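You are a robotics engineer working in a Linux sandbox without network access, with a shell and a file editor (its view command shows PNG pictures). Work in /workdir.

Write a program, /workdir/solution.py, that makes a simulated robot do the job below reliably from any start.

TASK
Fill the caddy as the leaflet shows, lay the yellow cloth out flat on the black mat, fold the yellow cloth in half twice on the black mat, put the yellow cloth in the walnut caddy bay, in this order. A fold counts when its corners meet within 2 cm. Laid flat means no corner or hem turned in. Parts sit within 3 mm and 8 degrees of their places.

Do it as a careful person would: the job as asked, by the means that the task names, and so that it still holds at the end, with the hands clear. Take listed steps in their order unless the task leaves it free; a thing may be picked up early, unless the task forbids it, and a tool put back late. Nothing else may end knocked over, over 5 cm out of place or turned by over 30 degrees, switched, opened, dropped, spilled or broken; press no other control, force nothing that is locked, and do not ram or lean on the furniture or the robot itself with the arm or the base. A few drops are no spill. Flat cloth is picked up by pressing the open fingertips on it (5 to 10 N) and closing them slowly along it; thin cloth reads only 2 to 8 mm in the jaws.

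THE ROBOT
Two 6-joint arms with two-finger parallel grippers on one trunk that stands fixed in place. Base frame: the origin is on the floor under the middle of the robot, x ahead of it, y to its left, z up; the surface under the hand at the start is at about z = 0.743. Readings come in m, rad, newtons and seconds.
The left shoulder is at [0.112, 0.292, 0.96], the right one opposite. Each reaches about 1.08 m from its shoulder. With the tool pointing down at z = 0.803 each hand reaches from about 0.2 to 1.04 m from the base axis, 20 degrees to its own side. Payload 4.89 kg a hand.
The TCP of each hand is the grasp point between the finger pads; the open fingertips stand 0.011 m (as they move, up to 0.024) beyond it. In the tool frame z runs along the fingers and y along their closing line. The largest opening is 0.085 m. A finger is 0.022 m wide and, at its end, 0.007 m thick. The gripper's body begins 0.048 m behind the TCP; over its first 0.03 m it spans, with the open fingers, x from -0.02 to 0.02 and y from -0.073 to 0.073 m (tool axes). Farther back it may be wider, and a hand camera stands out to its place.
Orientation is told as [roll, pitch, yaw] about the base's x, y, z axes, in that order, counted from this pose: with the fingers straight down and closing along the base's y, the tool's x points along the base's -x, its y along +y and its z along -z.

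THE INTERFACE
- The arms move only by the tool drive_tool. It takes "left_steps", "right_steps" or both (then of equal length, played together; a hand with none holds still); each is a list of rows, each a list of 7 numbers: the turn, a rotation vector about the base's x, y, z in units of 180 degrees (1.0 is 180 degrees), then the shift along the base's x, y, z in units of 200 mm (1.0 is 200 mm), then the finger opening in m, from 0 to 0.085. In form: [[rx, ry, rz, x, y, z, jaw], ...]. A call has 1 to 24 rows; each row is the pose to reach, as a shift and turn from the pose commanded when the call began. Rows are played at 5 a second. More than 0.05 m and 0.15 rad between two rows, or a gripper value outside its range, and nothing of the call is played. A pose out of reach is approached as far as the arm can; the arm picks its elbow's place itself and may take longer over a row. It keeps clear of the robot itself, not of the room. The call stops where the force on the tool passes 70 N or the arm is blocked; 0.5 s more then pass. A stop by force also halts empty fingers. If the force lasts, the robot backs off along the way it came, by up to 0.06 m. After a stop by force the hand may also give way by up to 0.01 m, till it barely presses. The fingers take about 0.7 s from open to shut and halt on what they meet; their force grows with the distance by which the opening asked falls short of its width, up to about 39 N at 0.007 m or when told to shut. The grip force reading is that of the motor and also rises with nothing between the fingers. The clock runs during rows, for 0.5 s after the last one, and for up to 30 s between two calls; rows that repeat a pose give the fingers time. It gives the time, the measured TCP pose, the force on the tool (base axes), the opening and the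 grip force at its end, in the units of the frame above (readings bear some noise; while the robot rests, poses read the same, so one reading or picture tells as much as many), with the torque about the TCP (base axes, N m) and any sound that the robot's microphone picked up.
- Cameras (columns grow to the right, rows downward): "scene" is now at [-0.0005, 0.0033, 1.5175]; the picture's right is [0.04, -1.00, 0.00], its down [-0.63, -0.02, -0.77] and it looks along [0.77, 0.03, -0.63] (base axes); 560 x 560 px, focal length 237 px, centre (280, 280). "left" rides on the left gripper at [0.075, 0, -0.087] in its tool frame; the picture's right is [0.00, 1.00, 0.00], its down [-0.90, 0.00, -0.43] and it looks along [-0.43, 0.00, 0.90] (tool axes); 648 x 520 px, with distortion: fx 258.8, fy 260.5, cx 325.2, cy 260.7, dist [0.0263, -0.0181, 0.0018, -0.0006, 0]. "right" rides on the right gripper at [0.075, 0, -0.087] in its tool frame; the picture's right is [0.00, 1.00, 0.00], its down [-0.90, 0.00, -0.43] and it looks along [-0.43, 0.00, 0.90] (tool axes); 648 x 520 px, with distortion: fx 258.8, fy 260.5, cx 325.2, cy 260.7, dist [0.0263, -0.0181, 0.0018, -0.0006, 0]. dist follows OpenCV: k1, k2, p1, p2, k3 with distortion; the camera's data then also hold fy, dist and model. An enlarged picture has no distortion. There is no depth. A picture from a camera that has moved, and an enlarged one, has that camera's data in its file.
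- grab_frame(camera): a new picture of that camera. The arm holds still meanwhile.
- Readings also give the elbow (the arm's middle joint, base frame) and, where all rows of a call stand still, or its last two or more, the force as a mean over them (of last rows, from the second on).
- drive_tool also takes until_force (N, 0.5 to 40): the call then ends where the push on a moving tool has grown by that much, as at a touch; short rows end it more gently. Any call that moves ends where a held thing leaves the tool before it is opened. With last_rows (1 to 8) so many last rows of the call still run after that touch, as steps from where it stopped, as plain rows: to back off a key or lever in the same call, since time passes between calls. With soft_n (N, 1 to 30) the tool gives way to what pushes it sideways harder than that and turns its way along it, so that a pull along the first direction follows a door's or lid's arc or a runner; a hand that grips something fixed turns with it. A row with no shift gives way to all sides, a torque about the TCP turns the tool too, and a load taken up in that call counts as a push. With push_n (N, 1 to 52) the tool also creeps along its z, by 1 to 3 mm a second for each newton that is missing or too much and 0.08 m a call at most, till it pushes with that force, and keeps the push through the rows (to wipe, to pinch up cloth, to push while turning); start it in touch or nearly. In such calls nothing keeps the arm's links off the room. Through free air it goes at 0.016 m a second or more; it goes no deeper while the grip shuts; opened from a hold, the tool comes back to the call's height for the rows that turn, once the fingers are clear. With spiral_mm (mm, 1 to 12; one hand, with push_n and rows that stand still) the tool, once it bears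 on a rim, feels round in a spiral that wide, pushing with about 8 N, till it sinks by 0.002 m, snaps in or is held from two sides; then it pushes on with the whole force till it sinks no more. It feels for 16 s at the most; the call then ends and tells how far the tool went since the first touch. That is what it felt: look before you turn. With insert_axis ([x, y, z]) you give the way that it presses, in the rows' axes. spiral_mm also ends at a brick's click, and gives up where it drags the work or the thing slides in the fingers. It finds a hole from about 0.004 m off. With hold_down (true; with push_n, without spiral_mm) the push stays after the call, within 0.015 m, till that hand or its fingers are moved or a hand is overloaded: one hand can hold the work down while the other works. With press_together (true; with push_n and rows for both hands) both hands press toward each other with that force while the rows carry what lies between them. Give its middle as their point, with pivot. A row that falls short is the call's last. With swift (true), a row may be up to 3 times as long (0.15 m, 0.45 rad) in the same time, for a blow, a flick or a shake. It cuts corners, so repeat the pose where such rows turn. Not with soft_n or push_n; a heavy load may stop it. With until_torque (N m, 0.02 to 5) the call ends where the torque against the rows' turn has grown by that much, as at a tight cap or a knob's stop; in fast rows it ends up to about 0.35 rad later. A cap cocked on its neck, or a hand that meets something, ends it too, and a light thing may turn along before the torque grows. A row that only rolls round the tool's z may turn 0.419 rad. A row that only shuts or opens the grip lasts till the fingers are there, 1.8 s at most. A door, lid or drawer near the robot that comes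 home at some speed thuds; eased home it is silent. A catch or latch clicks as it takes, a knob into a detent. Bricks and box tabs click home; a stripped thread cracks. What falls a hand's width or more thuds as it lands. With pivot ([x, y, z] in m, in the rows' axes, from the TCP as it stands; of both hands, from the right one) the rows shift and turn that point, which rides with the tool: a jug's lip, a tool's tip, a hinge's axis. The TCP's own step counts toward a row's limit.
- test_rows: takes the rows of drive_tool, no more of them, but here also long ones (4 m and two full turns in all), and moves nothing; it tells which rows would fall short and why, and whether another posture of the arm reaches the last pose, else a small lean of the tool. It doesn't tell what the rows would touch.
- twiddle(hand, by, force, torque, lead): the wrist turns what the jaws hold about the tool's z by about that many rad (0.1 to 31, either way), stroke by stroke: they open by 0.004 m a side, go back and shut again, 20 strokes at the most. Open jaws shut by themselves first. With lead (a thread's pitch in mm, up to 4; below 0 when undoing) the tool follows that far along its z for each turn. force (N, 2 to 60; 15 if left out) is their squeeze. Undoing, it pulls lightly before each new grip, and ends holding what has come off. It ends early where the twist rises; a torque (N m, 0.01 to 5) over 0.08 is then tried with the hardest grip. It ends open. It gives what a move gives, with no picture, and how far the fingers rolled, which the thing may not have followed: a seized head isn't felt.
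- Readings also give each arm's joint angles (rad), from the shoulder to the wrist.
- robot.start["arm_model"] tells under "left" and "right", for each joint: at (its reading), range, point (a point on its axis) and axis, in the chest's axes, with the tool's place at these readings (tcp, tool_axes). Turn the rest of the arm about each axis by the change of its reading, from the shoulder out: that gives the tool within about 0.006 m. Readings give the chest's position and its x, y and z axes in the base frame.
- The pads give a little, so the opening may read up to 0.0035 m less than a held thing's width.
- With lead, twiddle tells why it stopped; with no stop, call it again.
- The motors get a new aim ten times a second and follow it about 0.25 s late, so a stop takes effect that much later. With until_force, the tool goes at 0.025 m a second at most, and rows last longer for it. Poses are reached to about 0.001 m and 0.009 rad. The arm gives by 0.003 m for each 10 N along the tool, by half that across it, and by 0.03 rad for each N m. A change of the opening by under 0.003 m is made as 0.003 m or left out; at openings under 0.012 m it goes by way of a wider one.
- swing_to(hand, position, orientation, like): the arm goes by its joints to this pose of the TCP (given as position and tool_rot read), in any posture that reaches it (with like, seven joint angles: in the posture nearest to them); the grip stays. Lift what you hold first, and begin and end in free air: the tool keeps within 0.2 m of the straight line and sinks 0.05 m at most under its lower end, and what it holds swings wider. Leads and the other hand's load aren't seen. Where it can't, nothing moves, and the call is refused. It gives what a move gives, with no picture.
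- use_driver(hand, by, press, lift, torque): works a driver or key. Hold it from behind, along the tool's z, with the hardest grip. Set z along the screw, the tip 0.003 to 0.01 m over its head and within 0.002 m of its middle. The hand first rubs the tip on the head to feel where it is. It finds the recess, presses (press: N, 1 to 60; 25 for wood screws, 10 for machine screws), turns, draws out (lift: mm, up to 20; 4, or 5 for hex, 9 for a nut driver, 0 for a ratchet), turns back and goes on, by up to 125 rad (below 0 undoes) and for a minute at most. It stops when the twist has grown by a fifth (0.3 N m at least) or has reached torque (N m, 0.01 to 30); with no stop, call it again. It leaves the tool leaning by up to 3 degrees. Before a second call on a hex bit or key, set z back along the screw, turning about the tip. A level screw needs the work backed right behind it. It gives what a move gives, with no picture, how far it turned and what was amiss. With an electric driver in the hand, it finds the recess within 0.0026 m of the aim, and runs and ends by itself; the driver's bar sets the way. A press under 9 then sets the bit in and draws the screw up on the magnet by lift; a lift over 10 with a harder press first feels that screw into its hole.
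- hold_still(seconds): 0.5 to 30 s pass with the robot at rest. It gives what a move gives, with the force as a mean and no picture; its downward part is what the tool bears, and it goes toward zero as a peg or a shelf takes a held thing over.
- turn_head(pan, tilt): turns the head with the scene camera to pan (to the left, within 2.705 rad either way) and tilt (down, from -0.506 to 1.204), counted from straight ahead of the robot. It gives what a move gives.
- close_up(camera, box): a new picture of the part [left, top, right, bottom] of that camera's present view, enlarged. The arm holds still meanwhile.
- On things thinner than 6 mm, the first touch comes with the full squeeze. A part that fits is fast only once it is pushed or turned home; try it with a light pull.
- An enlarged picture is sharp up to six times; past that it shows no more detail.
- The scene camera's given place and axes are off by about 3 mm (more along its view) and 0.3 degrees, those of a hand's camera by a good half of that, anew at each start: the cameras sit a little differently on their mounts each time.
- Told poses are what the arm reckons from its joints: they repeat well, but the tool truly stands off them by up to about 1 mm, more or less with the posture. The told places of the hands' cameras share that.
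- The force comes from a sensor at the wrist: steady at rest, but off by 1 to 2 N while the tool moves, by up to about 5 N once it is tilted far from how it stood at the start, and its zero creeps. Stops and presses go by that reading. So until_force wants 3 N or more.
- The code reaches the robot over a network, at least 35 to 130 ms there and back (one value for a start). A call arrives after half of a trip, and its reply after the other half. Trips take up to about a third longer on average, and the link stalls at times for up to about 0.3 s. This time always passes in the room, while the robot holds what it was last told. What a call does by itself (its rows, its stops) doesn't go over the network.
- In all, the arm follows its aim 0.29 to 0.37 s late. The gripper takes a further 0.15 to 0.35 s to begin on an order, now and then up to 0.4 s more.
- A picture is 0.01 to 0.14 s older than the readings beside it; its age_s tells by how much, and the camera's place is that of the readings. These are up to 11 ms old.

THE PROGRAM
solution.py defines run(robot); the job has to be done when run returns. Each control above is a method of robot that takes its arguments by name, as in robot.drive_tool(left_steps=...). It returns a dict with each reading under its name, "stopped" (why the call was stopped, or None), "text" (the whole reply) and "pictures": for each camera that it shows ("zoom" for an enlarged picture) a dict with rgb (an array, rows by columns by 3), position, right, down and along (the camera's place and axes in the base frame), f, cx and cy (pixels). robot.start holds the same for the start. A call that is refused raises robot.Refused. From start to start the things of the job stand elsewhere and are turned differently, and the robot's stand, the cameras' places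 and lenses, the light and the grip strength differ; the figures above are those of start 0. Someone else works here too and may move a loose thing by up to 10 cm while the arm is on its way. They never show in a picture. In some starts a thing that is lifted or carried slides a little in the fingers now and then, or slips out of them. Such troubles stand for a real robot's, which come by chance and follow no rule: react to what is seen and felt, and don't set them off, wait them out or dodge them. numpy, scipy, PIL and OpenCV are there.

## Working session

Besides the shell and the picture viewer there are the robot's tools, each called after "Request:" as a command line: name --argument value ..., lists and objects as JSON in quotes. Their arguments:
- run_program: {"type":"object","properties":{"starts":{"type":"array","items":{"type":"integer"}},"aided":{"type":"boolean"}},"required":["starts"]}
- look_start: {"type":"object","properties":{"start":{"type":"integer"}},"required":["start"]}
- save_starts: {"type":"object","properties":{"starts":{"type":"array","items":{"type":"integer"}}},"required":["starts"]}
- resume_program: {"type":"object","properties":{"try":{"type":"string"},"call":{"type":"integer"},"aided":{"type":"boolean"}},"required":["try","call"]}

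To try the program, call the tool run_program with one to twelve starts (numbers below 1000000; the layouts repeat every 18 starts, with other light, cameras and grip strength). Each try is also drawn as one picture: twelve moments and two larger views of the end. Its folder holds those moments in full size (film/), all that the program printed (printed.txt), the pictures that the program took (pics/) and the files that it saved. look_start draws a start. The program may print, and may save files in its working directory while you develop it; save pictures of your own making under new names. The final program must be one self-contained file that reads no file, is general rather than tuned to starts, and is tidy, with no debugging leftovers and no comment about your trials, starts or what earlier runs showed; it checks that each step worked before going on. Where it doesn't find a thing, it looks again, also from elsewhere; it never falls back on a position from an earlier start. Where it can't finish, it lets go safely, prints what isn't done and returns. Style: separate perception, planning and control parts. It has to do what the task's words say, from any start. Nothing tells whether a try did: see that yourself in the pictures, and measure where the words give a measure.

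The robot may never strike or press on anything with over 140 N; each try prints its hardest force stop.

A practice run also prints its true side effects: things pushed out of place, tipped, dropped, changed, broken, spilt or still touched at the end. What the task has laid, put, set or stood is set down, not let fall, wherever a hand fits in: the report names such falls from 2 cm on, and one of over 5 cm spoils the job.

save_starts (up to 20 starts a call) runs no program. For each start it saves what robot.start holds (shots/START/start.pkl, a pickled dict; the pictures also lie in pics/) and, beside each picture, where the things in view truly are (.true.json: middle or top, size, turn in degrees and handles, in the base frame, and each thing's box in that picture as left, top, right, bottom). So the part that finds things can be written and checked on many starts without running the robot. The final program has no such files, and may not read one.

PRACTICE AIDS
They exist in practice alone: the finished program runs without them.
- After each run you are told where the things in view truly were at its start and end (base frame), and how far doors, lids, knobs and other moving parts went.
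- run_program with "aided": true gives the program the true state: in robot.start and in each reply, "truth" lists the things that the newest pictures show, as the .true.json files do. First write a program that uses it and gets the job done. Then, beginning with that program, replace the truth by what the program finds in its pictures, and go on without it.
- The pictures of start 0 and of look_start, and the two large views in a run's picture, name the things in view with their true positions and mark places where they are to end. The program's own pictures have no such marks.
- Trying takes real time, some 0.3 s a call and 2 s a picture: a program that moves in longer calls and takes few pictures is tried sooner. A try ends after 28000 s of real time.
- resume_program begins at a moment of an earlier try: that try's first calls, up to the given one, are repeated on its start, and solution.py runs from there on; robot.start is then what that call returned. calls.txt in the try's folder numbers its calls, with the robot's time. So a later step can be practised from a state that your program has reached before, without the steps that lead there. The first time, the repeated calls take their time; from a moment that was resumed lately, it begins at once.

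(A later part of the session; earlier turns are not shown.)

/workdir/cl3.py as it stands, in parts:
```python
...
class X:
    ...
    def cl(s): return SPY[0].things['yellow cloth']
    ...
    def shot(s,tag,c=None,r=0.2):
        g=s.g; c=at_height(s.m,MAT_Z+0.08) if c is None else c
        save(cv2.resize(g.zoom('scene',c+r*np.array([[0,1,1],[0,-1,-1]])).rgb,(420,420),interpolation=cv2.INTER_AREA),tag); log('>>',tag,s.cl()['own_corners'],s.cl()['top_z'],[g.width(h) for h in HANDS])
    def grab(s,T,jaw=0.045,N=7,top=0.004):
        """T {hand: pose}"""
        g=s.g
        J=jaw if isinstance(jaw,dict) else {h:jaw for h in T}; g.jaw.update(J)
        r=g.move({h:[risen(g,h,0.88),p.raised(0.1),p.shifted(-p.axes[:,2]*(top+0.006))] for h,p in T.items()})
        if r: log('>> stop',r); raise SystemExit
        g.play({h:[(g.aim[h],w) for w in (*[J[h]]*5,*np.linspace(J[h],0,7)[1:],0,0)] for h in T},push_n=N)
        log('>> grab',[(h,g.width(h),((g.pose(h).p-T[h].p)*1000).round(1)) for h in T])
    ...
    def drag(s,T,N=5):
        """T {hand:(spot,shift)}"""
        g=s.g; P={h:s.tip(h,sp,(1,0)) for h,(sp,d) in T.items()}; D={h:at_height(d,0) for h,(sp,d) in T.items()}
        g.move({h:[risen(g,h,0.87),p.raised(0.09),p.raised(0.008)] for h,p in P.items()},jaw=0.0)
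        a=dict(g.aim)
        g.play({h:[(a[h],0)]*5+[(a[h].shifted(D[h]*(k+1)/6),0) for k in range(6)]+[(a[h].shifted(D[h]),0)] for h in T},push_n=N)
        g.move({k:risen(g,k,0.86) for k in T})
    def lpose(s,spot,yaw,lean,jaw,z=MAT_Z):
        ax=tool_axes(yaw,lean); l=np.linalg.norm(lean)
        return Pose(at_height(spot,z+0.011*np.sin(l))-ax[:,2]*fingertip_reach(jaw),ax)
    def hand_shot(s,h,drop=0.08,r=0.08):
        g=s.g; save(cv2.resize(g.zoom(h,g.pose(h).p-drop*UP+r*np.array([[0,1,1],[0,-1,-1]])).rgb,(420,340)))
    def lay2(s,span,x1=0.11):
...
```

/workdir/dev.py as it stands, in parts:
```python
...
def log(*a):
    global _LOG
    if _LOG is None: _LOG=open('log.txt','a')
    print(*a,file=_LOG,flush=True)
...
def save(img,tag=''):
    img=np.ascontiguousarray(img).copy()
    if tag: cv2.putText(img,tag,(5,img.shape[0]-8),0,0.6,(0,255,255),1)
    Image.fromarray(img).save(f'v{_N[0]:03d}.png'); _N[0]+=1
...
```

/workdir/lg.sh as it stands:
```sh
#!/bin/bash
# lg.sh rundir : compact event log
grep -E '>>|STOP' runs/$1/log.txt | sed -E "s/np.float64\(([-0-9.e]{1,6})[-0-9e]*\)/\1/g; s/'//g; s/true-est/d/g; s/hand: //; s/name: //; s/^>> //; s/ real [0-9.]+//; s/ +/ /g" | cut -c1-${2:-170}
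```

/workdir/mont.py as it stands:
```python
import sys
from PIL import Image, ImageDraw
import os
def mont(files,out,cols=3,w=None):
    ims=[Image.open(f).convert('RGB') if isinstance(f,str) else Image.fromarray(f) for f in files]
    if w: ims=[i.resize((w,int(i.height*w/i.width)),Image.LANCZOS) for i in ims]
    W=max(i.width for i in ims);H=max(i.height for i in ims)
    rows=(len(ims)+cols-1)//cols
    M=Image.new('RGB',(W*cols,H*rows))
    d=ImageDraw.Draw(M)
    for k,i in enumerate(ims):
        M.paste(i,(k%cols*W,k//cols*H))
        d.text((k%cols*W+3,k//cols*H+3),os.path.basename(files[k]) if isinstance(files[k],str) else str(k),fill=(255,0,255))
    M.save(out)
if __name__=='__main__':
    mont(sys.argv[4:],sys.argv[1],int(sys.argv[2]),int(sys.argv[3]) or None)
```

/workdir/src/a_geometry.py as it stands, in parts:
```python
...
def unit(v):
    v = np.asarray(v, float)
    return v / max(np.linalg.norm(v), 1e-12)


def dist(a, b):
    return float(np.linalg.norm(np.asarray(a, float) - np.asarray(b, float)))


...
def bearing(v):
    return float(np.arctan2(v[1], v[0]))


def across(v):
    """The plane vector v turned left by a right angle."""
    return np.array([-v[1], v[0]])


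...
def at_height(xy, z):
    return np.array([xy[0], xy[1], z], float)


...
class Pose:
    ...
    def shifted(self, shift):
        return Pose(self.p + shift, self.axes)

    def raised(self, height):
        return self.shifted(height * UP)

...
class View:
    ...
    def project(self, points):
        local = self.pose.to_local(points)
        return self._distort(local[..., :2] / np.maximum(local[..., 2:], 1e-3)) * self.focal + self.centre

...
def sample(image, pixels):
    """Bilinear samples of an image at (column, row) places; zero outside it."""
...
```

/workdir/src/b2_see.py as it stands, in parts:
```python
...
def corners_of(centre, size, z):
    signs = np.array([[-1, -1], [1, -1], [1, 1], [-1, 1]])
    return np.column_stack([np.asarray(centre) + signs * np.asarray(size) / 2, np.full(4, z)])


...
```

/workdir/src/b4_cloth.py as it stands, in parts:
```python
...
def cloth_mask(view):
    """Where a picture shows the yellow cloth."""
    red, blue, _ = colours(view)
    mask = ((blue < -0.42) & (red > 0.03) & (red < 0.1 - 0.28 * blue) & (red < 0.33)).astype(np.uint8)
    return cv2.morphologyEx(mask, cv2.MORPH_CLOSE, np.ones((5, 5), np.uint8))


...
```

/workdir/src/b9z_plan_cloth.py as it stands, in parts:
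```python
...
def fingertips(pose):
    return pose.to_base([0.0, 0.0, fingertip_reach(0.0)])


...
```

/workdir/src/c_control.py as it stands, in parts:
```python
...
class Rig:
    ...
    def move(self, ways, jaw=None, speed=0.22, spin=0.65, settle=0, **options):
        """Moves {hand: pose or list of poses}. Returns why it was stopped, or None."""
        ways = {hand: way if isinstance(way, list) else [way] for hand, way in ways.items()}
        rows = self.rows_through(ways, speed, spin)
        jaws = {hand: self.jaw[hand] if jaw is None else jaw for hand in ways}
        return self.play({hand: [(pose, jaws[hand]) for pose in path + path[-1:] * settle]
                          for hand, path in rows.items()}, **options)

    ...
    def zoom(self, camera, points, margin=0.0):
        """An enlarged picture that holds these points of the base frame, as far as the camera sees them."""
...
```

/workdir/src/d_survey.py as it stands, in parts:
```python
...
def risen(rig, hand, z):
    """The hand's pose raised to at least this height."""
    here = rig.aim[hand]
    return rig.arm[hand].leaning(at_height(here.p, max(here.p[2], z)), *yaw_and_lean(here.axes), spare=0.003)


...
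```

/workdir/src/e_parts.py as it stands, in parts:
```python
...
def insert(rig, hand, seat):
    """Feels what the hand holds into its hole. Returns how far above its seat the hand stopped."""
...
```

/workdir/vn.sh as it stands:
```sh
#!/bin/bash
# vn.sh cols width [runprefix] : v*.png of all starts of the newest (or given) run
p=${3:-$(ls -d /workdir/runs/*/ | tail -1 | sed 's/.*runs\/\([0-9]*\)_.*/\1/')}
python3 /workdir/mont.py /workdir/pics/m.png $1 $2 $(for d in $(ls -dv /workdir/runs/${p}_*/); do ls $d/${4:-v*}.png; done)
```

```bash
cd /workdir; cat src/b4_cloth.py src/b9z_plan_cloth.py src/c_control.py
```

```text
# =============================================================================
# Perception: the cloth
# =============================================================================

def cloth_mask(view):
    """Where a picture shows the yellow cloth."""
    red, blue, _ = colours(view)
    mask = ((blue < -0.42) & (red > 0.03) & (red < 0.1 - 0.28 * blue) & (red < 0.33)).astype(np.uint8)
    return cv2.morphologyEx(mask, cv2.MORPH_CLOSE, np.ones((5, 5), np.uint8))


def weave(view):
    """The cloth's fine mottle at even contrast, the part of the picture where it counts, and the cloth's mask."""
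    mask = cloth_mask(view) * (1 if view.hidden is None else 1 - view.hidden)
    inner = cv2.erode(mask, np.ones((5, 5), np.uint8)).astype(np.float32)

    def blur(image, sigma):
        return cv2.GaussianBlur(image * inner, (0, 0), sigma) / (cv2.GaussianBlur(inner, (0, 0), sigma) + 1e-4)

    light = view.shades[..., :2].mean(2)
    mottle = blur(light, 0.7) - blur(light, 2.5)
    return np.dstack([inner * mottle / np.sqrt(blur(mottle ** 2, 3.0) + 1e-5), inner, mask.astype(np.float32)])


def largest_patch(mask):
    count, labels, stats, _ = cv2.connectedComponentsWithStats(mask.astype(np.uint8))
    return labels == (1 + np.argmax(stats[1:, cv2.CC_STAT_AREA]) if count > 1 else -1)


def disc(radius):
    return cv2.getStructuringElement(cv2.MORPH_ELLIPSE, (2 * radius + 1,) * 2)


class Relief:
    """The cloth from above, matched between two pictures: where it lies, and how high above the ground."""

    def __init__(self, views, bench, centre, half):
        self.views, self.grid = views, Grid.around(centre, half, 0.0015)
        feet = self.grid.points(0.0)
        self.ground = ground_z(bench, feet[..., :2])
        levels = TABLE_Z + np.concatenate([np.arange(-0.001, 0.02, 0.001), np.arange(0.02, 0.075, 0.0018)])
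        weaves = [weave(view) for view in views]
        scores = np.array([self._match(weaves, z) for z in levels])
        sure = scores.max(0) > 0.45
        self.mask = largest_patch(ndimage.binary_fill_holes(cv2.morphologyEx(
            cv2.morphologyEx(sure.astype(np.uint8), cv2.MORPH_OPEN, disc(1)), cv2.MORPH_CLOSE, disc(4))))
        nearest = ndimage.distance_transform_edt(~sure, return_distances=False, return_indices=True)
        top = ndimage.median_filter(levels[scores.argmax(0)][tuple(nearest)], 5)
        self.height = np.where(self.mask, top - self.ground, 0.0).astype(np.float32)
        self.doubtful = self.mask & ~sure
        self.seen = np.all([view.shows(view.project(self.grid.points(MAT_Z)), 3) for view in views], axis=0)
        contours, _ = cv2.findContours(self.mask.astype(np.uint8), cv2.RETR_EXTERNAL, cv2.CHAIN_APPROX_NONE)
        self.outline = even_loop(self.grid.to_xy(contours[0][:, 0]), 0.002) if contours else np.zeros((0, 2))

    def _match(self, weaves, z):
        coarse = Grid(self.grid.low, self.grid.low + self.grid.step * (np.array(self.grid.shape) + 8), self.grid.step * 8)
        cells = np.float32(np.indices(self.grid.shape)[::-1].transpose(1, 2, 0) / 8)
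        first, second = (sample(image, cv2.remap(np.float32(view.project(coarse.points(z))), cells, None, cv2.INTER_LINEAR))
                         for view, image in zip(self.views, weaves))
        both = first[..., 1] * second[..., 1]
        sums = cv2.GaussianBlur(np.dstack([first[..., 0] * second[..., 0], first[..., 0] ** 2 * both, second[..., 0] ** 2 * both]),
                                (0, 0), 3.0)
        likeness = sums[..., 0] / np.sqrt(sums[..., 1] * sums[..., 2] + 0.001)
        return np.where(np.minimum(first[..., 2], second[..., 2]) > 0.5, likeness, -1.0).astype(np.float32)

    @property
    def area(self):
        return float(self.mask.sum()) * self.grid.step ** 2

    @property
    def middle(self):
        return self.grid.to_xy(ndimage.center_of_mass(self.mask)[::-1])

    def at(self, image, xy):
        return sample(image.astype(np.float32), self.grid.to_pixels(xy))

    def heights(self, xy):
        """The cloth's heights at those of these places that it covers."""
        inside = self.at(self.mask, xy) > 0.99
        return self.at(self.height, xy)[inside] if inside.any() else np.zeros(1)


def even_loop(points, step):
    """A closed line, smoothed and marked at even steps, running counterclockwise."""
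    points = ndimage.gaussian_filter1d(points, 1.2, axis=0, mode="wrap")
    points = points if cv2.contourArea(np.float32(points), oriented=True) > 0 else points[::-1]
    loop = np.vstack([points, points[:1]])
    marks = np.concatenate([[0.0], np.cumsum(np.linalg.norm(np.diff(loop, axis=0), axis=1))])
    return np.column_stack([np.interp(np.arange(0, marks[-1], step), marks, column) for column in loop.T])


@dataclass
class Corner:
    """A point that sticks out of the cloth's outline, its two edges, and how unlike a free flat corner it is."""
    tip: np.ndarray
    edges: np.ndarray
    angle: float
    height: float
    flaw: float

    @property
    def inward(self):
        return unit(self.edges.sum(0))


def find_corners(relief):
    """The corners of the cloth's outline, the cleanest first."""
    outline, reach = relief.outline, 22
    if len(outline) < 4 * reach:
        return []
    sharpness = sum(np.sum((np.roll(outline, k, 0) + np.roll(outline, -k, 0) - 2 * outline) * inward_normals(outline), 1) / k
                    for k in (5, 10, 18))
    corners = []
    for index in np.flatnonzero((sharpness == ndimage.maximum_filter1d(sharpness, 21, mode="wrap")) & (sharpness > 0.003)):
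        tip = outline[index]
        sides = [outline[(index + way * np.arange(3, reach)) % len(outline)] for way in (1, -1)]
        edges = np.array([unit(side[-6:].mean(0) - side[:3].mean(0)) for side in sides])
        crooked = max(np.abs((side - side.mean(0)) @ across(edge)).max() for side, edge in zip(sides, edges))
        angle = (bearing(edges[1]) - bearing(edges[0])) % (2 * np.pi)
        steps = np.arange(0.003, 0.045, 0.003)
        wedge = tip + np.array([a * edges[0] + b * edges[1] for a in steps for b in steps if a + b < 0.055])
        if angle > 2.6 or relief.at(relief.seen, tip + np.array([heading(a) * 0.012 for a in range(6)])).min() < 0.5:
            continue
        heights = relief.heights(wedge)
        height = float(np.percentile(heights, 80))
        blunt = max(np.abs((tip - side.mean(0)) @ across(edge)) for side, edge in zip(sides, edges))
        flaw = abs(angle - np.pi / 2) / 0.4 + crooked / 0.004 + blunt / 0.006 + max(0.0, height - 0.003) / 0.006
        corners.append(Corner(tip, edges, float(angle), height, float(flaw)))
    return sorted(corners, key=lambda corner: corner.flaw)


def inward_normals(outline):
    tangents = np.roll(outline, -4, 0) - np.roll(outline, 4, 0)
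    return tangents[:, ::-1] * (-1, 1) / np.maximum(np.linalg.norm(tangents, axis=1, keepdims=True), 1e-9)


# =============================================================================
# Planning: pinching and carrying the cloth
# =============================================================================

PINCH_JAW = 0.042
FINGER_WIDTH, FINGER_THICKNESS = 0.022, 0.007


@dataclass
class Pinch:
    """Where to pinch the cloth up: the jaws close along closing, and the corner's diagonal runs along inward."""
    spot: np.ndarray
    closing: np.ndarray
    inward: np.ndarray
    ground: float
    top: float
    flaw: float
    jaw: float = PINCH_JAW


def footprints(spot, closing, jaw, margin):
    """Points under each of the two fingertips."""
    offsets = [[side * depth * closing + width * across(closing)
                for depth in (jaw / 2, jaw / 2 + FINGER_THICKNESS + margin)
                for width in (-FINGER_WIDTH / 2 - margin, 0.0, FINGER_WIDTH / 2 + margin)] for side in (-1, 1)]
    return np.asarray(spot)[..., None, None, :] + np.array(offsets)


def pinches_at(corner, relief, jaw=PINCH_JAW):
    """Pinches across either edge of a corner or along its diagonal, as near its tip as both fingertips are on cloth."""
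    spots = Grid.around(corner.tip, 0.06, 0.0015).points(0.0)[..., :2].reshape(-1, 2)
    pinches = []
    for closing, penalty in ((across(corner.edges[0]), 0.0), (-across(corner.edges[1]), 0.0), (corner.inward, 1.0)):
        covered = relief.at(relief.mask, footprints(spots, closing, jaw, 0.0015)).min((1, 2)) > 0.5
        if covered.any():
            depth = np.where(covered, np.linalg.norm(spots - corner.tip - closing * jaw / 2, axis=1), np.inf)
            spot = spots[np.argmin(depth)]
            under = footprints(spot, closing, jaw, 0.0)
            heights, grounds = relief.at(relief.height, under), relief.at(relief.ground, under)
            flaw = penalty + depth.min() / 0.02 + heights.mean(1).max() / 0.015 + np.ptp(grounds) / 0.002
            pinches.append(Pinch(spot, closing, corner.inward, grounds.max(), heights.max(), corner.flaw + flaw, jaw))
    return pinches


def fingertip_pose(arm, spot, z, yaw, jaw):
    """The pose with both fingertips down at a spot, leaning about the closing line as far as the reach asks."""
    side = heading(yaw) * np.sign(heading(yaw) @ heading(arm.azimuth(at_height(spot, z))))
    for lean in np.arange(0.0, 0.65, 0.05):
        axes = tool_axes(yaw, side * lean)
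        pose = Pose(at_height(spot, z + FINGER_WIDTH / 2 * np.sin(lean)) - axes[:, 2] * fingertip_reach(jaw), axes)
        if arm.spare(pose) > 0.004 and arm.spare(pose.raised(0.04)) > 0.002:
            return pose
    return None


@dataclass
class Hold:
    """A hand's hold on the cloth: its pose at the pinch, and its yaw less the bearing of the corner's diagonal."""
    hand: str
    pinch: Pinch
    pose: Pose
    twist: float
    cost: float


def holds_for(hand, arm, pinches, obstacles):
    """The ways in which a hand can make these pinches, the best first."""
    found = []
    for pinch, side in itertools.product(pinches, (-1, 1)):
        yaw = bearing(pinch.closing) + side * np.pi / 2
        pose = fingertip_pose(arm, pinch.spot, pinch.ground, yaw, pinch.jaw)
        if pose is not None and room(arm, hand_body(pinch.jaw), pose, obstacles) > 0.004:
            twist = yaw - bearing(pinch.inward)
            camera_inward = max(0.0, OUTWARD[hand] * np.sin(twist - OUTWARD[hand] * np.pi / 2))
            found.append(Hold(hand, pinch, pose, twist, pinch.flaw + 3 * strain(arm, pose) + 0.5 * camera_inward))
    return sorted(found, key=lambda hold: hold.cost)


def trailing(hand, way, spread=np.pi / 4):
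    """The bearing of a held corner's diagonal while the cloth is laid toward way (+1: ahead, -1: back) by both hands."""
    return bearing([-way * np.cos(spread), -OUTWARD[hand] * np.sin(spread)])


def pair_poses(arms, centre, line, span, z, yaws):
    """Both hands a span apart with their fingertips at height z; line is the bearing from the right to the left one."""
    poses = {}
    for hand in HANDS:
        tips = at_height(np.asarray(centre[:2]) + heading(line) * OUTWARD[hand] * span / 2, z)
        poses[hand] = over_fingertips(arms[hand], tips, yaws[hand])
    return poses


def over_fingertips(arm, tips, yaw, lean=(0.0, 0.0)):
    """The pose with the shut fingertips at this point, leaning away from the shoulder no more than the reach asks."""
    outward = heading(arm.azimuth(tips))
    frames = (tool_axes(yaw, lean + outward * extra) for extra in np.arange(0.0, 1.2, 0.04))
    poses = [Pose(tips - axes[:, 2] * fingertip_reach(0.0), axes) for axes in frames]
    return next((pose for pose in poses if arm.spare(pose) > 0.006), max(poses, key=arm.spare))


def fingertips(pose):
    return pose.to_base([0.0, 0.0, fingertip_reach(0.0)])


def raising_path(arms, poses, centre, z):
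    """Brings two hands from these poses up and side by side, without pulling the cloth between them."""
    left, right = (fingertips(poses[hand])[:2] for hand in HANDS)
    line, span = bearing(left - right), dist(left, right)
    yaws = {hand: arms[hand].angles(poses[hand])[0] for hand in HANDS}
    swing = wrap(np.pi / 2 - line)
    return [pair_poses(arms, (left + right) / 2 * (1 - share) + centre[:2] * share, line + swing * share, span - 0.003,
                       MAT_Z + 0.06 + (z - MAT_Z - 0.06) * height, {hand: yaws[hand] + swing * share for hand in HANDS})
            for share, height in ((0.0, 0.0), (0.15, 0.35), (0.4, 0.65), (0.7, 0.9), (1.0, 1.0))]


def path_is_clear(arms, path, obstacles):
    """Whether both hands can follow a path of pose pairs, clear of the things and each other, and without unwinding."""
    for before, poses in zip(path[:1] + path, path):
        if capsule_gap(*(arms[hand].capsules(poses[hand], 0.0) for hand in HANDS)) < ARM_GAP + 0.004:
            return False
        for hand, arm in arms.items():
            unwinds = abs(arm.angles(poses[hand])[0] - arm.angles(before[hand])[0]) > np.pi
            if unwinds or room(arm, hand_body(0.0), poses[hand], obstacles) < 0.004:
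                return False
    return True


def plan_pair(arms, options, mat, obstacles):
    """The best two holds for laying the cloth, among {hand: [Hold]}, and the way in which to lay it; or None."""
    plans = []
    for left, right, way in itertools.product(options[LEFT], options[RIGHT], (-1, 1)):
        line = fingertips(left.pose)[:2] - fingertips(right.pose)[:2]
        swing = wrap(np.pi / 2 - bearing(line))
        if np.linalg.norm(line) < 0.1 or abs(swing) > 1.9:
            continue
        turns = [wrap(trailing(hold.hand, way) + hold.twist - yaw_and_lean(hold.pose.axes)[0] - swing) for hold in (left, right)]
        cost = left.cost + right.cost + 0.8 * abs(swing) + 1.2 * np.abs(turns).sum() + 60 * max(0.0, np.linalg.norm(line) - 0.27)
        plans.append((cost, {LEFT: left, RIGHT: right}, way))
    for cost, holds, way in sorted(plans, key=lambda plan: plan[0])[:60]:
        poses = {hand: hold.pose for hand, hold in holds.items()}
        if capsule_gap(*(arms[hand].capsules(poses[hand], PINCH_JAW) for hand in HANDS)) < ARM_GAP + 0.004:
            continue
        turned = pair_poses(arms, mat.p, np.pi / 2, 0.24, HANG_Z, {h: trailing(h, way) + holds[h].twist for h in HANDS})
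        if path_is_clear(arms, [poses, *raising_path(arms, poses, mat.p, HANG_Z), turned], obstacles):
            return cost, holds, way
    return None


HANG_Z = MAT_Z + CLOTH_SIDE - 0.01


# =============================================================================
# Control: moves, grips and pictures
# =============================================================================

ROW_TIME = 0.2
MAX_ROWS = 24
ARM_GAP = 0.008


class Rig:
    """The robot's controls in terms of absolute poses."""

    def __init__(self, robot):
        self.robot = robot
        self.reading = robot.start
        chest = np.array(self.reading["chest position"])
        self.arm = {hand: ArmModel(robot.start["arm_model"][hand], chest) for hand in HANDS}
        self.aim = {hand: self.pose(hand) for hand in HANDS}
        self.jaw = {hand: min(self.width(hand), MAX_JAW) for hand in HANDS}
        self.lens = {camera: View(picture, camera) for camera, picture in robot.start["pictures"].items()}
        self.mount = {hand: self.pose(hand).inverse() @ self.lens[hand].pose for hand in HANDS}
        self.errors = {}
        self.gains = {camera: grey_gain(self.lens["scene"].rgb) for camera in self.lens}

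    def pose(self, hand):
        axes = Rotation.from_euler("xyz", self.reading[hand + "_tool_rot"]).as_matrix() @ FINGERS_DOWN
        return Pose(np.array(self.reading[hand + "_position"], float), axes)

    def width(self, hand):
        return self.reading[hand + "_width"]

    def force(self, hand):
        return np.array(self.reading[hand + "_wrist_force"], float)

    def rest(self, seconds=0.5):
        self.reading = self.robot.hold_still(seconds=seconds)

    def play(self, rows, **options):
        """Plays {hand: [(pose, jaw), ...]}. Returns why it was stopped, or None."""
        if self.crowding(rows):
            return "the arms would meet"
        for first in range(0, len(next(iter(rows.values()))), MAX_ROWS):
            part = {hand: path[first:first + MAX_ROWS] for hand, path in rows.items()}
            steps = {hand + "_steps": [self._row(hand, *row) for row in path] for hand, path in part.items()}
            self.reading = self.robot.drive_tool(**steps, **options)
            stopped = self.reading["stopped"]
            short = False
            for hand, path in part.items():
                aim, self.jaw[hand] = path[-1]
                miss = dist(aim.p, self.pose(hand).p)
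                short |= miss > 0.015 and "push_n" not in options
                self.aim[hand] = self.pose(hand) if stopped or miss > 0.004 or "push_n" in options else aim
            if stopped or short:
                return stopped or "the arm fell short"
        return None

    def gap(self, row):
        """The gap between the arms with the hands of {hand: (pose, jaw)} there and any other where it is."""
        return capsule_gap(*(self.arm[hand].capsules(*row.get(hand, (self.aim[hand], self.jaw[hand]))) for hand in HANDS))

    def crowding(self, rows):
        """Whether these rows bring the arms too near each other."""
        least = min(ARM_GAP, self.gap({}) - 0.003)
        return any(self.gap(dict(zip(rows, row))) < least for row in zip(*rows.values()))

    def _row(self, hand, pose, jaw):
        origin = self.aim[hand]
        rotvec = Rotation.from_matrix(pose.axes @ origin.axes.T).as_rotvec()
        return [float(x) for x in (*rotvec / np.pi, *(pose.p - origin.p) / 0.2, np.clip(jaw, 0.0, MAX_JAW))]

    def rows_through(self, ways, speed, spin):
        """Rows that lead each hand through its poses; the hands pass their n-th poses together."""
        rows = {hand: [self.aim[hand]] for hand in ways}
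        for stage in zip(*ways.values()):
            legs = [(self.arm[hand], rows[hand][-1], goal) for hand, goal in zip(ways, stage)]
            seconds = max(max(dist(a.p, b.p) / speed, dist(arm.angles(a), arm.angles(b)) / spin) for arm, a, b in legs)
            for hand, (arm, a, b) in zip(ways, legs):
                rows[hand] += arm.between(a, b, max(1, int(np.ceil(seconds / ROW_TIME - 1e-6))))
        return {hand: path[1:] for hand, path in rows.items()}

    def move(self, ways, jaw=None, speed=0.22, spin=0.65, settle=0, **options):
        """Moves {hand: pose or list of poses}. Returns why it was stopped, or None."""
        ways = {hand: way if isinstance(way, list) else [way] for hand, way in ways.items()}
        rows = self.rows_through(ways, speed, spin)
        jaws = {hand: self.jaw[hand] if jaw is None else jaw for hand in ways}
        return self.play({hand: [(pose, jaws[hand]) for pose in path + path[-1:] * settle]
                          for hand, path in rows.items()}, **options)

    def trim(self, hand, pose, tolerance=0.0004):
        """Takes out what is left between the measured pose and this one."""
        for _ in range(3):
            if dist(self.pose(hand).p, pose.p) < tolerance:
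                break
            self.aim[hand] = self.pose(hand)
            self.move({hand: pose}, settle=1)

    def set_jaws(self, hands, jaw, rows=2):
        return self.play({hand: [(self.aim[hand], jaw)] * rows for hand in hands})

    def _view(self, picture, camera):
        view = View(picture, camera).corrected(self.errors)
        view.gain = self.gains[camera]
        if camera in HANDS:
            view.hidden = own_hand_mask(view, self.pose(camera), self.width(camera))
        return view

    def look(self, camera):
        return self._view(self.robot.grab_frame(camera=camera)["pictures"][camera], camera)

    def lens_at(self, camera, tool=None):
        """The camera's whole view as it stands, or as it would with its hand at this pose."""
        lens = copy.copy(self.lens[camera])
        if camera in HANDS:
            lens.pose = (tool or self.pose(camera)) @ self.mount[camera]
        return lens.corrected(self.errors)

    def zoom(self, camera, points, margin=0.0):
        """An enlarged picture that holds these points of the base frame, as far as the camera sees them."""
        lens = self.lens_at(camera)
        pixels = np.clip(lens.project(points).reshape(-1, 2), 0, lens.size)
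        half = np.max((np.ptp(pixels, axis=0) / 2 + margin) / lens.size).clip(1 / 12, 0.45) * lens.size
        centre = np.clip((pixels.min(0) + pixels.max(0)) / 2, half, lens.size - half)
        box = [int(n) for n in (*centre - half, *centre + half)]
        return self._view(self.robot.close_up(camera=camera, box=box)["pictures"]["zoom"], camera)

    def turn_head(self, pan, tilt):
        self.reading = self.robot.turn_head(pan=pan, tilt=tilt)
        self.lens["scene"] = View(self.robot.grab_frame(camera="scene")["pictures"]["scene"], "scene")
```

```bash
cd /workdir; cat src/d_survey.py src/f_cloth.py; python3 -c "
import json
d=json.load(open('shots/3/pics/000_scene.true.json')) if __import__('os').path.exists('shots/3/pics/000_scene.true.json') else None
for t in (d if isinstance(d,list) else d.get('things',d)):
    if 'cloth' in t['name'] or 'caddy' in t['name'] or 'mat' in t['name']: print(t)
"
```

```text
# =============================================================================
# The job, first stage: finding the fixed things and calibrating the cameras
# =============================================================================

TRAVEL_Z = 0.92


class Unfinished(Exception):
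    """A step could not be done."""


@dataclass
class Bench:
    """The level poses of the things that stay where they are."""
    mat: Pose
    caddy: Pose
    leaflet: Pose


def rest_pose(hand):
    """A pose beside the work, out of the scene camera's way."""
    return Pose(np.array([0.48, 0.5 * OUTWARD[hand], 1.06]), tool_axes())


def risen(rig, hand, z):
    """The hand's pose raised to at least this height."""
    here = rig.aim[hand]
    return rig.arm[hand].leaning(at_height(here.p, max(here.p[2], z)), *yaw_and_lean(here.axes), spare=0.003)


def step_aside(rig, *hands):
    hands = [hand for hand in hands if dist(rig.aim[hand].p, rest_pose(hand).p) > 0.01]
    if hands:
        rig.move({hand: [risen(rig, hand, TRAVEL_Z), rest_pose(hand)] for hand in hands}, speed=0.24)


def balance_on_mat(view, mat):
    """The gains that make the mat grey in this picture."""
    pixels = view.project(mat.to_base(Grid.around((0, 0), MAT_SIDE / 2 - 0.02, 0.01).points(MAT_Z)))
    return grey_gain(sample(view.rgb.astype(np.float32), pixels[view.shows(pixels)]))


def find_bench(rig):
    """Finds mat, caddy and leaflet with the scene camera, turning the head if one of them is not seen."""
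    pan, tilt = rig.reading["head pan, tilt"]
    for glance in (None, (0.0, 0.8), (0.3, 0.7), (-0.3, 0.7), (0.0, 1.0), (pan, tilt)):
        if glance:
            rig.turn_head(*glance)
        view = rig.zoom("scene", corners_of((0.8, 0.0), (0.9, 1.0), TABLE_Z))
        mat = find_mat(view)
        if mat is None:
            continue
        view.gain = rig.gains["scene"] = balance_on_mat(view, mat)
        caddy, leaflet = find_caddy(view), find_leaflet(view, mat)
        if caddy is not None and leaflet is not None:
            return Bench(mat, caddy, leaflet)
    raise Unfinished("the mat, the caddy or the leaflet was not found")


def calibrate(rig, bench):
    """Looks at the caddy's holes and the mat's edges from all round, and fits the cameras' mounts to that."""
    holes = bench.caddy.to_base([0.06, 0.0, CADDY_Z + 0.11])
    corner = bench.mat.to_base([-0.06, 0.06, MAT_Z + 0.25])
    whole_caddy = bench.caddy.to_base(corners_of((0, 0), CADDY_SIZE, CADDY_Z))
    whole_mat = bench.mat.to_base(corners_of((0, 0), (MAT_SIDE, MAT_SIDE), MAT_Z))
    scene = rig.zoom("scene", np.vstack([whole_caddy, whole_mat]), margin=6)
    views = {"mat": [scene], "caddy": [scene]}
    for yaw in (-2.2, -0.9, 0.0, 0.9, 2.2):
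        rig.move({RIGHT: rig.arm[RIGHT].leaning(holes, yaw), LEFT: rig.arm[LEFT].leaning(corner, yaw - 0.4)}, settle=2)
        views["caddy"].append(rig.zoom(RIGHT, whole_caddy, margin=10))
        views["mat"].append(rig.zoom(LEFT, whole_mat, margin=10))
    rig.move({RIGHT: rig.arm[RIGHT].leaning(bench.mat.to_base([-0.04, -0.1, MAT_Z + 0.28]), 0.0),
              LEFT: rest_pose(LEFT)}, settle=2)
    both = rig.zoom(RIGHT, np.vstack([whole_caddy, whole_mat]))
    sightings = [(view, "mat", *mat_outline(bench.mat, view.pose.p)) for view in views["mat"] + [both]]
    sightings += [(view, "caddy", *caddy_outline(HOLES)) for view in views["caddy"] + [both]]
    poses, rig.errors, shares = adjust(sightings, *first_fit(sightings, {"mat": bench.mat, "caddy": bench.caddy}))
    bench.mat, bench.caddy = poses["mat"], poses["caddy"]
    rig.gains[LEFT] = balance_on_mat(views["mat"][3], bench.mat)
    rig.gains[RIGHT] = balance_on_mat(both, bench.mat)
    return shares


def set_up(rig):
    """Finds the fixed things, with the cameras calibrated on them."""
    for _ in range(3):
        step_aside(rig, *HANDS)
        rig.errors = {}
        bench = find_bench(rig)
        shares = calibrate(rig, bench)
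        note('calibrated', shares=np.round(shares, 2))
        if np.median(shares) > 0.8:
            step_aside(rig, *HANDS)
            behind = bench.mat.to_base(corners_of((0.3, -0.03), (0.4, 0.8), TABLE_Z))
            bench.leaflet = find_leaflet(rig.zoom("scene", behind), bench.mat) or bench.leaflet
            note('bench', mat=bench.mat.p, caddy=bench.caddy.p, leaflet=bench.leaflet.p, yaw=np.degrees(bearing(bench.leaflet.axes[:, 0])))
            return bench
    raise Unfinished("the cameras could not be calibrated on the mat and the caddy")


# =============================================================================
# The job, third stage: laying the cloth out flat
# =============================================================================

def gaze(rig, hand, spot, lean, distance):
    """The pose from which a hand's camera looks past its fingers at a spot on the mat."""
    axes = tool_axes(-OUTWARD[hand] * np.pi / 2, lean)
    eye = at_height(spot, MAT_Z) - distance * axes @ unit([-0.12, 0.0, 1.0])
    return Pose(eye - axes @ rig.mount[hand].p, axes)


def scan(rig, world, hand, spot, half=0.24, distance=0.46):
    """The relief of the cloth round a spot, from two pictures of a free hand's camera."""
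    arm = rig.arm[hand]
    outward = heading(arm.azimuth(at_height(spot, MAT_Z)))
    for extra in np.arange(0.0, 0.9, 0.04):
        poses = [gaze(rig, hand, spot, outward * extra + (side * 0.13, 0.0), distance) for side in (1, -1)]
        if arm.reaches(*poses) and all(rig.gap({hand: (pose, MAX_JAW)}) > 0.03 for pose in poses):
            break
    views = []
    for pose in sorted(poses, key=lambda pose: dist(pose.p, rig.aim[hand].p)):
        rig.move({hand: [risen(rig, hand, TRAVEL_Z), pose]}, jaw=MAX_JAW, speed=0.24, spin=0.72, settle=2)
        views.append(rig.zoom(hand, corners_of(spot[:2], (1.7 * half, 1.7 * half), MAT_Z)))
    return Relief(views, world.bench, spot, half)


def locate_cloth(rig, world):
    """The middle of the cloth as the scene camera sees it."""
    step_aside(rig, *HANDS)
    table = world.bench.mat.to_base(corners_of((0.1, 0.0), (0.7, 1.25), TABLE_Z))
    view = rig.zoom("scene", table)
    patch = largest_patch(cloth_mask(view) & silhouette(view, level_pose(0, 0, 0), [table], grow=15))
    if patch.sum() < 150:
        raise Unfinished("the cloth was not found")
    return view.on_plane(np.argwhere(patch)[:, ::-1], MAT_Z + 0.01).mean(0)[:2]


def has_cloth(rig, hand):
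    return rig.width(hand) > 0.0007


def pinch_up(rig, holds):
    """Presses the open fingertips on the cloth and closes them along it. Returns whether all these hands got it."""
    for hold in holds:
        hand, jaw = hold.hand, hold.pinch.jaw
        over = rig.arm[hand].leaning(at_height(hold.pose.p, TRAVEL_Z - 0.03), *yaw_and_lean(hold.pose.axes), spare=0.003)
        if rig.move({hand: [risen(rig, hand, TRAVEL_Z - 0.03), over, hold.pose.raised(hold.pinch.top + 0.012)]}, jaw=jaw):
            return False
    for hold in holds:
        hand, jaw = hold.hand, hold.pinch.jaw
        rig.move({hand: hold.pose.raised(-0.01)}, speed=0.025, until_force=4)
        rig.play({hand: [(rig.aim[hand], opening) for opening in (jaw, jaw, *np.linspace(jaw, 0, 7)[1:], 0, 0)]}, push_n=7)
        note('pinch', hand=hand, w=rig.width(hand), dz=round((rig.pose(hand).p[2] - hold.pose.p[2]) * 1000, 1), flaw=round(hold.pinch.flaw, 1))
    rig.move({hold.hand: rig.aim[hold.hand].raised(0.03) for hold in holds}, speed=0.1)
    return all(has_cloth(rig, hold.hand) for hold in holds)


def release(rig, *hands):
    """Lets the cloth go and lifts these hands clear."""
    rig.set_jaws(hands, PINCH_JAW, rows=3)
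    rig.move({hand: risen(rig, hand, rig.aim[hand].p[2] + 0.07) for hand in hands}, speed=0.15)


def follow(rig, path, **options):
    return rig.move({hand: [poses[hand] for poses in path] for hand in path[0]}, **options)


def drag_out(rig, world, hold):
    """Lets the cloth hang from one hand and draws it out over the mat, toward that hand's side."""
    hand, mat, arm = hold.hand, world.bench.mat, rig.arm[hold.hand]
    tail, head = (mat.to_base([x, y * OUTWARD[hand], 0.0])[:2] for x, y in ((0.05, -0.15), (-0.1, 0.2)))
    yaw = bearing(tail - head) + hold.twist
    start = over_fingertips(arm, at_height(fingertips(rig.aim[hand]), MAT_Z + 0.3), yaw_and_lean(rig.aim[hand].axes)[0])
    path = [over_fingertips(arm, at_height(tail + share * (head - tail), MAT_Z + z), yaw)
            for share, z in ((0.0, 0.42), (0.05, 0.38), (0.55, 0.19), (1.0, 0.07))]
    step_aside(rig, *(other for other in HANDS if other != hand))
    rig.move({hand: [start, path[0]]}, speed=0.22, settle=2)
    rig.move({hand: path[1:]}, speed=0.16)
    return tail + 0.3 * (head - tail)


def stretch(rig):
    """Draws the hands apart till the cloth between them is taut. Returns their span."""
    line = unit(rig.aim[LEFT].p - rig.aim[RIGHT].p) * (1, 1, 0)
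    room_left = (CLOTH_SIDE * 1.42 - hands_span(rig)) / 2
    rig.move({hand: rig.aim[hand].shifted(line * OUTWARD[hand] * room_left) for hand in HANDS}, speed=0.025, until_force=3.5)
    return hands_span(rig)


def hands_span(rig):
    return dist(*(fingertips(rig.pose(hand)) for hand in HANDS))


def lay(rig, world, holds, way):
    """Lifts the cloth by two holds, stretches it and draws it down over the mat. Returns the span held."""
    mat, arms = world.bench.mat, rig.arm
    follow(rig, raising_path(arms, rig.aim, mat.p, HANG_Z), speed=0.2)
    span = stretch(rig) if all(has_cloth(rig, hand) for hand in HANDS) else hands_span(rig)
    spread = np.pi / 4 if span < CLOTH_SIDE else 1.2
    yaws = {hand: trailing(hand, way, spread) + holds[hand].twist for hand in HANDS}

    def poses(x, z):
        return pair_poses(arms, mat.to_base([way * x, max(0.0, span / 2 - 0.16), 0.0]), np.pi / 2, span, MAT_Z + z, yaws)

    span -= 0.015
    follow(rig, [poses(0.0, HANG_Z - MAT_Z)])
    if all(has_cloth(rig, hand) for hand in HANDS):
        span = stretch(rig) - 0.004
    note('stretched', span=span, w=[rig.width(h) for h in HANDS], way=way, look=rig)
    follow(rig, [poses(-0.17, 0.29)], speed=0.15, settle=2)
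    follow(rig, [poses(x, z) for x, z in ((-0.15, 0.26), (-0.02, 0.13), (0.075, 0.04), (0.1, 0.025), (0.102, 0.01))], speed=0.12)
    return span


def spread_out(rig, world):
    mat, obstacles = world.bench.mat, world.obstacles()
    anchor, spot = None, locate_cloth(rig, world)
    for _ in range(10):
        free = [hand for hand in HANDS if anchor is None or hand != anchor.hand]
        viewer = min(free, key=lambda hand: dist(rig.arm[hand].base[:2], spot))
        step_aside(rig, *(hand for hand in free if hand != viewer))
        relief = scan(rig, world, viewer, spot)
        corners = find_corners(relief)
        if anchor is not None:
            corners = [corner for corner in corners if dist(corner.tip, rig.aim[anchor.hand].p[:2]) > 0.15]
        pinches = [pinch for corner in corners[:5] for pinch in pinches_at(corner, relief)]
        options = {hand: holds_for(hand, rig.arm[hand], pinches, obstacles) for hand in free}
        if anchor is not None:
            options[anchor.hand] = [replace(anchor, pose=rig.aim[anchor.hand], cost=0.0)]
        good = {hand: [hold for hold in found if hold.pinch.flaw < 5.0 or anchor] for hand, found in options.items()}
        plan = plan_pair(rig.arm, good, mat, obstacles) if anchor is None or anchor.pinch.flaw < 5.0 else None
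        chosen = [hold for hand, hold in plan[1].items() if hand in free] if plan else sorted(
            (hold for hand in free for hold in options[hand] if rig.gap({hand: (hold.pose, PINCH_JAW)}) > 0.015), key=lambda h: h.cost)[:1]
        note('relief', relief=relief, corners=corners, pinches=[hold.pinch for hold in chosen], cost=plan and plan[0])
        if anchor is None and relief.area > 0.9 * CLOTH_SIDE ** 2:
            return
        step_aside(rig, *(hand for hand in free if hand not in [hold.hand for hold in chosen]))
        if not chosen or not pinch_up(rig, chosen):
            release(rig, *free)
            continue
        if plan:
            span = lay(rig, world, plan[1], plan[2])
            keep = span > CLOTH_SIDE and min(plan[1].values(), key=lambda hold: hold.pinch.flaw)
            anchor, spot = keep or None, mat.p[:2]
            release(rig, *(hand for hand in HANDS if not keep or hand != keep.hand))
        else:
            if anchor is not None:
                release(rig, anchor.hand)
            anchor = chosen[0]
            spot = drag_out(rig, world, anchor)
{'name': 'yellow cloth', 'centre': [0.555, 0.378, 0.766], 'corners': [[0.542, 0.266, 0.741], [0.614, 0.466, 0.742], [0.587, 0.493, 0.771], [0.495, 0.334, 0.753]], 'top_z': 0.805, 'own_corners': [[0.503, 0.376, 0.741], [0.542, 0.266, 0.741], [0.495, 0.334, 0.753], [0.604, 0.476, 0.741]], 'lies_open': 0.2, 'box': [161, 327, 217, 360]}
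{'name': 'black mat', 'top': [0.662, 0.015, 0.743], 'size': [0.37, 0.37], 'yaw': -90.0}
{'name': 'walnut caddy bay', 'top': [0.601, -0.305, 0.746], 'size': [0.204, 0.196], 'yaw': -90.0}
{'name': 'walnut caddy', 'centre': [0.657, -0.305, 0.757], 'size': [0.22, 0.324, 0.034], 'yaw': -90.0, 'tilt': 0, 'foot_top_z': [0.74, 0.774], 'box': [329, 299, 405, 370]}
```

```bash
cd /workdir; ./lg.sh 030_start3 230; ./vn.sh 4 400 030; ls runs/030_start3 | head -30
```

```text
start [[0.684, 0.164, 0.744], [0.683, -0.13, 0.747], [0.683, -0.132, 0.748], [0.684, 0.166, 0.744]] 0.75 [0.02, 0.0853]
grab [(left, 0.0056, array([-0.2, -0.4, 3.8])), (right, 0.0024, array([-0. , 1.2, 4.7]))]
hang2 [[0.707, 0.03, 0.802], [0.689, 0.012, 0.785], [0.692, 0.015, 0.793], [0.688, 0.04, 0.804]] 0.927 [0.002, 0.0024]
swing None
swung [[0.781, -0.081, 0.807], [0.764, -0.062, 0.791], [0.767, -0.065, 0.8], [0.791, -0.062, 0.808]] 0.931 [0.002, 0.0024]
lay None
down [[0.65, -0.082, 0.744], [0.664, -0.065, 0.744], [0.656, -0.069, 0.744], [0.644, -0.08, 0.746]] 0.779 [0.002, 0.0024]
0 fold2 0.25 [] {} [[0.65, -0.082, 0.744], [0.664, -0.065, 0.744], [0.656, -0.069, 0.744], [0.644, -0.08, 0.747]]
calls.txt
film
film.png
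h008.png
log.txt
n000_fold2.pkl
pics
printed.txt
solution.py
v000.png
v001.png
v002.png
v003.png
v004.png
v005.png
v006.png
v007.png
v008.png
```

View /workdir/pics/m.png

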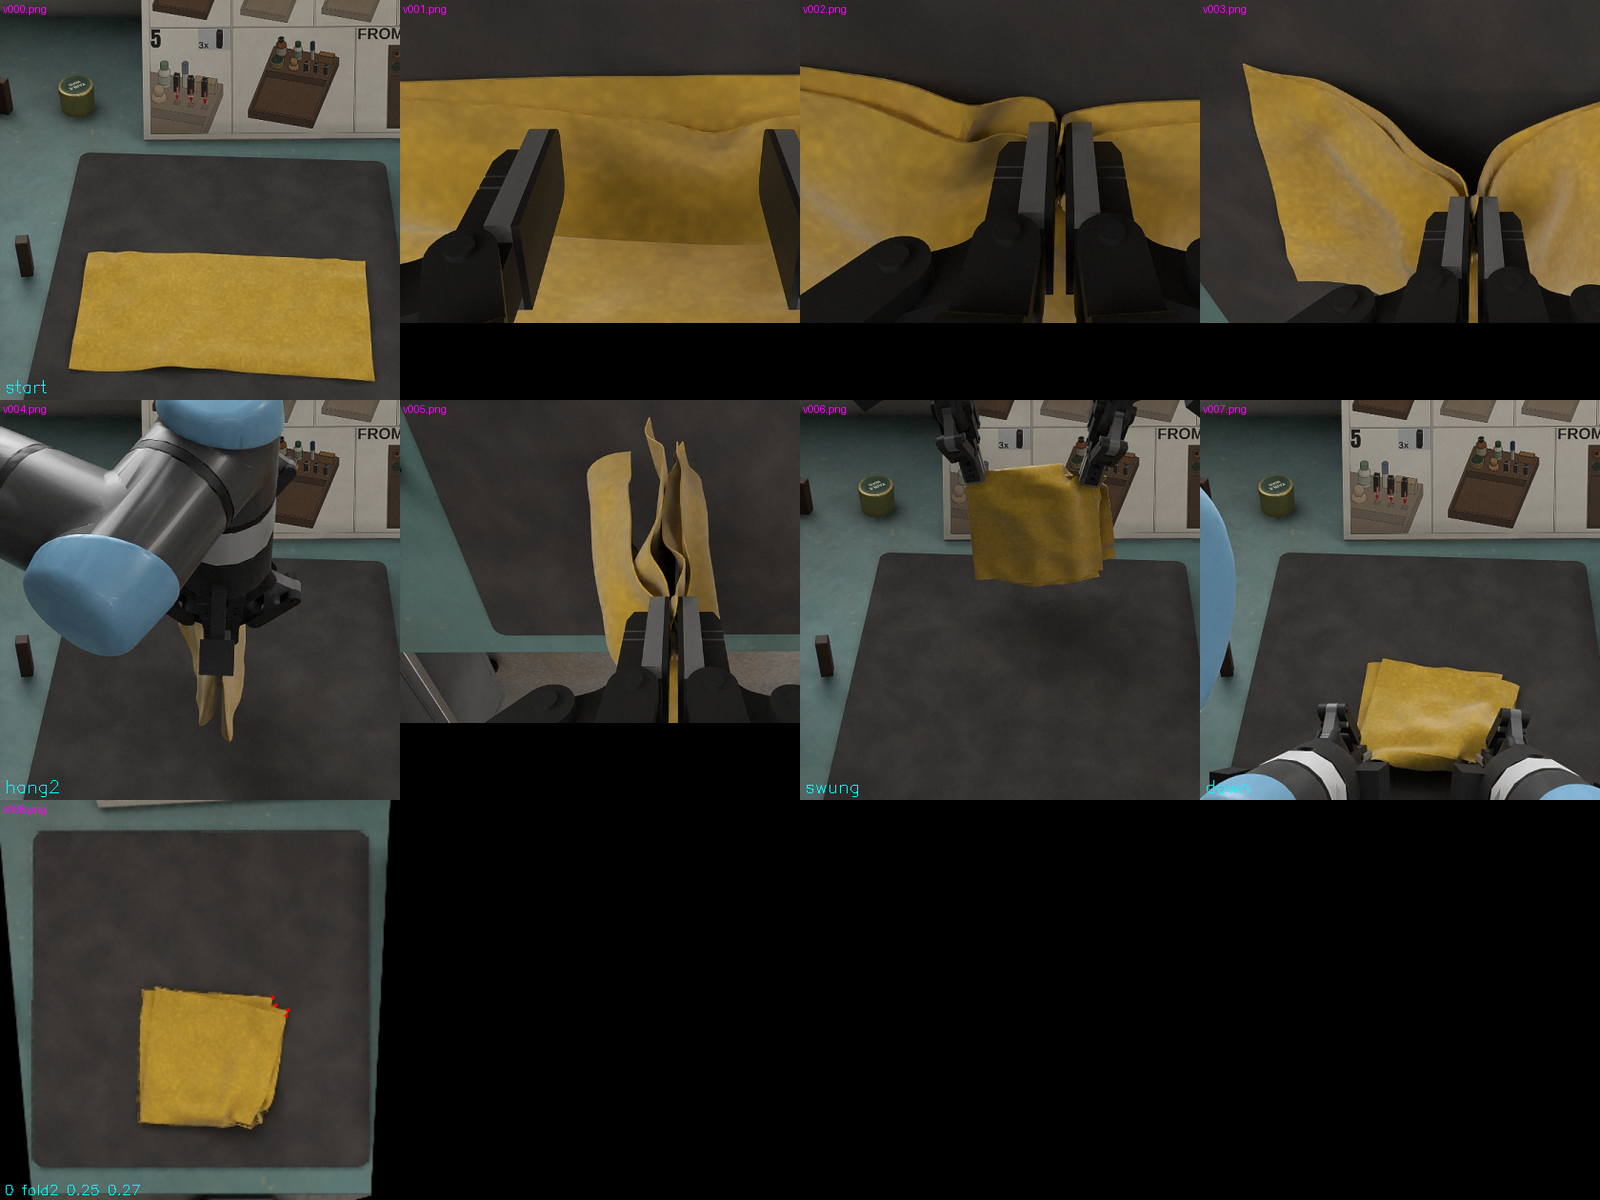

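```bash
cd /workdir; cat >> cl3.py <<'EOF'
    def edge(s,h,mid,n,tag='',half=0.06):
        """offsets of the outline along n from mid, at s=-half..half; picture rectified"""
        g=s.g; e=across(n); v=g.zoom(h,np.array([at_height(mid+e*a*half+n*b*0.03,MAT_Z) for a in (-1,1) for b in (-1,1)]))
        S=np.arange(-half,half,0.0003); T=np.arange(0.02,-0.035,-0.0003)
        P=mid+S[None,:,None]*e+T[:,None,None]*n; P=np.dstack([P,np.full(P.shape[:2],MAT_Z+0.001)]); q=v.project(P)
        M=sample(cloth_mask(v).astype(np.float32),q)>0.5
        if tag: save(sample(v.rgb,q)[:,::-1],tag)
        t=T[np.argmax(M,0)]
        return lambda a:float(np.median(t[np.abs(S-a)<0.004]))
    def spread(s):
        C=np.array(s.cl()['own_corners'])[:,:2]; return round(max(dist(a,b) for a in C for b in C)*1000)
EOF
cat > solution.py <<'EOF'
import sys,os
sys.path.insert(0,'/workdir')
from cl3 import *
def run(robot):
    x=X(robot); g=x.g; m=x.m
    x.shot('start'); C=x.C()
    mid=(C[0]+C[1])/2; e=unit(C[0]-C[1]); n=-across(e); yaw=bearing(n); jaw=0.052
    x.drag({h:(mid-n*0.09+e*OUTWARD[h]*0.075,-n*0.010) for h in HANDS}); x.shot('dragged')
    g.move({LEFT:[risen(g,LEFT,0.9),x.lpose(mid-n*0.2+e*0.1,yaw,n*0.4,0.085).raised(0.15)],RIGHT:[risen(g,RIGHT,0.9),x.lpose(mid-n*0.02,yaw+np.pi,-n*0.3,0.085).raised(0.05)]},jaw=0.085,settle=2)
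    f=x.edge(RIGHT,mid,n,'far'); far=(f(-0.03)+f(0.03))/2
    g.move({RIGHT:g.aim[RIGHT].shifted(at_height(n*0.04-e*0.1,0.05))})
    g.move({LEFT:x.lpose(mid-n*0.125,yaw,n*0.25,0.085).raised(0.05)},settle=2)
    mid0=mid-n*0.145
    save(cv2.resize(g.zoom(LEFT,corners_of(mid0,(0.1,0.2),MAT_Z)).rgb,(420,340)),'near')
    near=-0.142-0.003
    log('>> far',f(-0.03),f(0.03))
    lb=0.3
    x.grab({LEFT:x.lpose(mid+n*(near+0.012),yaw,n*0.25,jaw),RIGHT:x.lpose(mid+n*(far-0.004-0.011*np.cos(lb)),yaw+np.pi,-n*lb,jaw)},jaw,top=0.008)
    x.hand_shot(RIGHT,0.02,0.05)
    g.move({h:g.aim[h].raised(0.04) for h in HANDS},speed=0.06,settle=1); x.hand_shot(RIGHT,0.04,0.08)
    T={h:fingertips(g.aim[h]) for h in HANDS}; span=dist(*T.values())
    g.move({h:x.P(h,T[h],0.175,yaw+(h==RIGHT)*np.pi,n*0.2*OUTWARD[h]) for h in HANDS},speed=0.1,settle=2); x.hand_shot(RIGHT); x.shot('hang2')
    x.lay2(span); log('>> spread',x.spread(),span)
EOF
```

```text
(no output)
```

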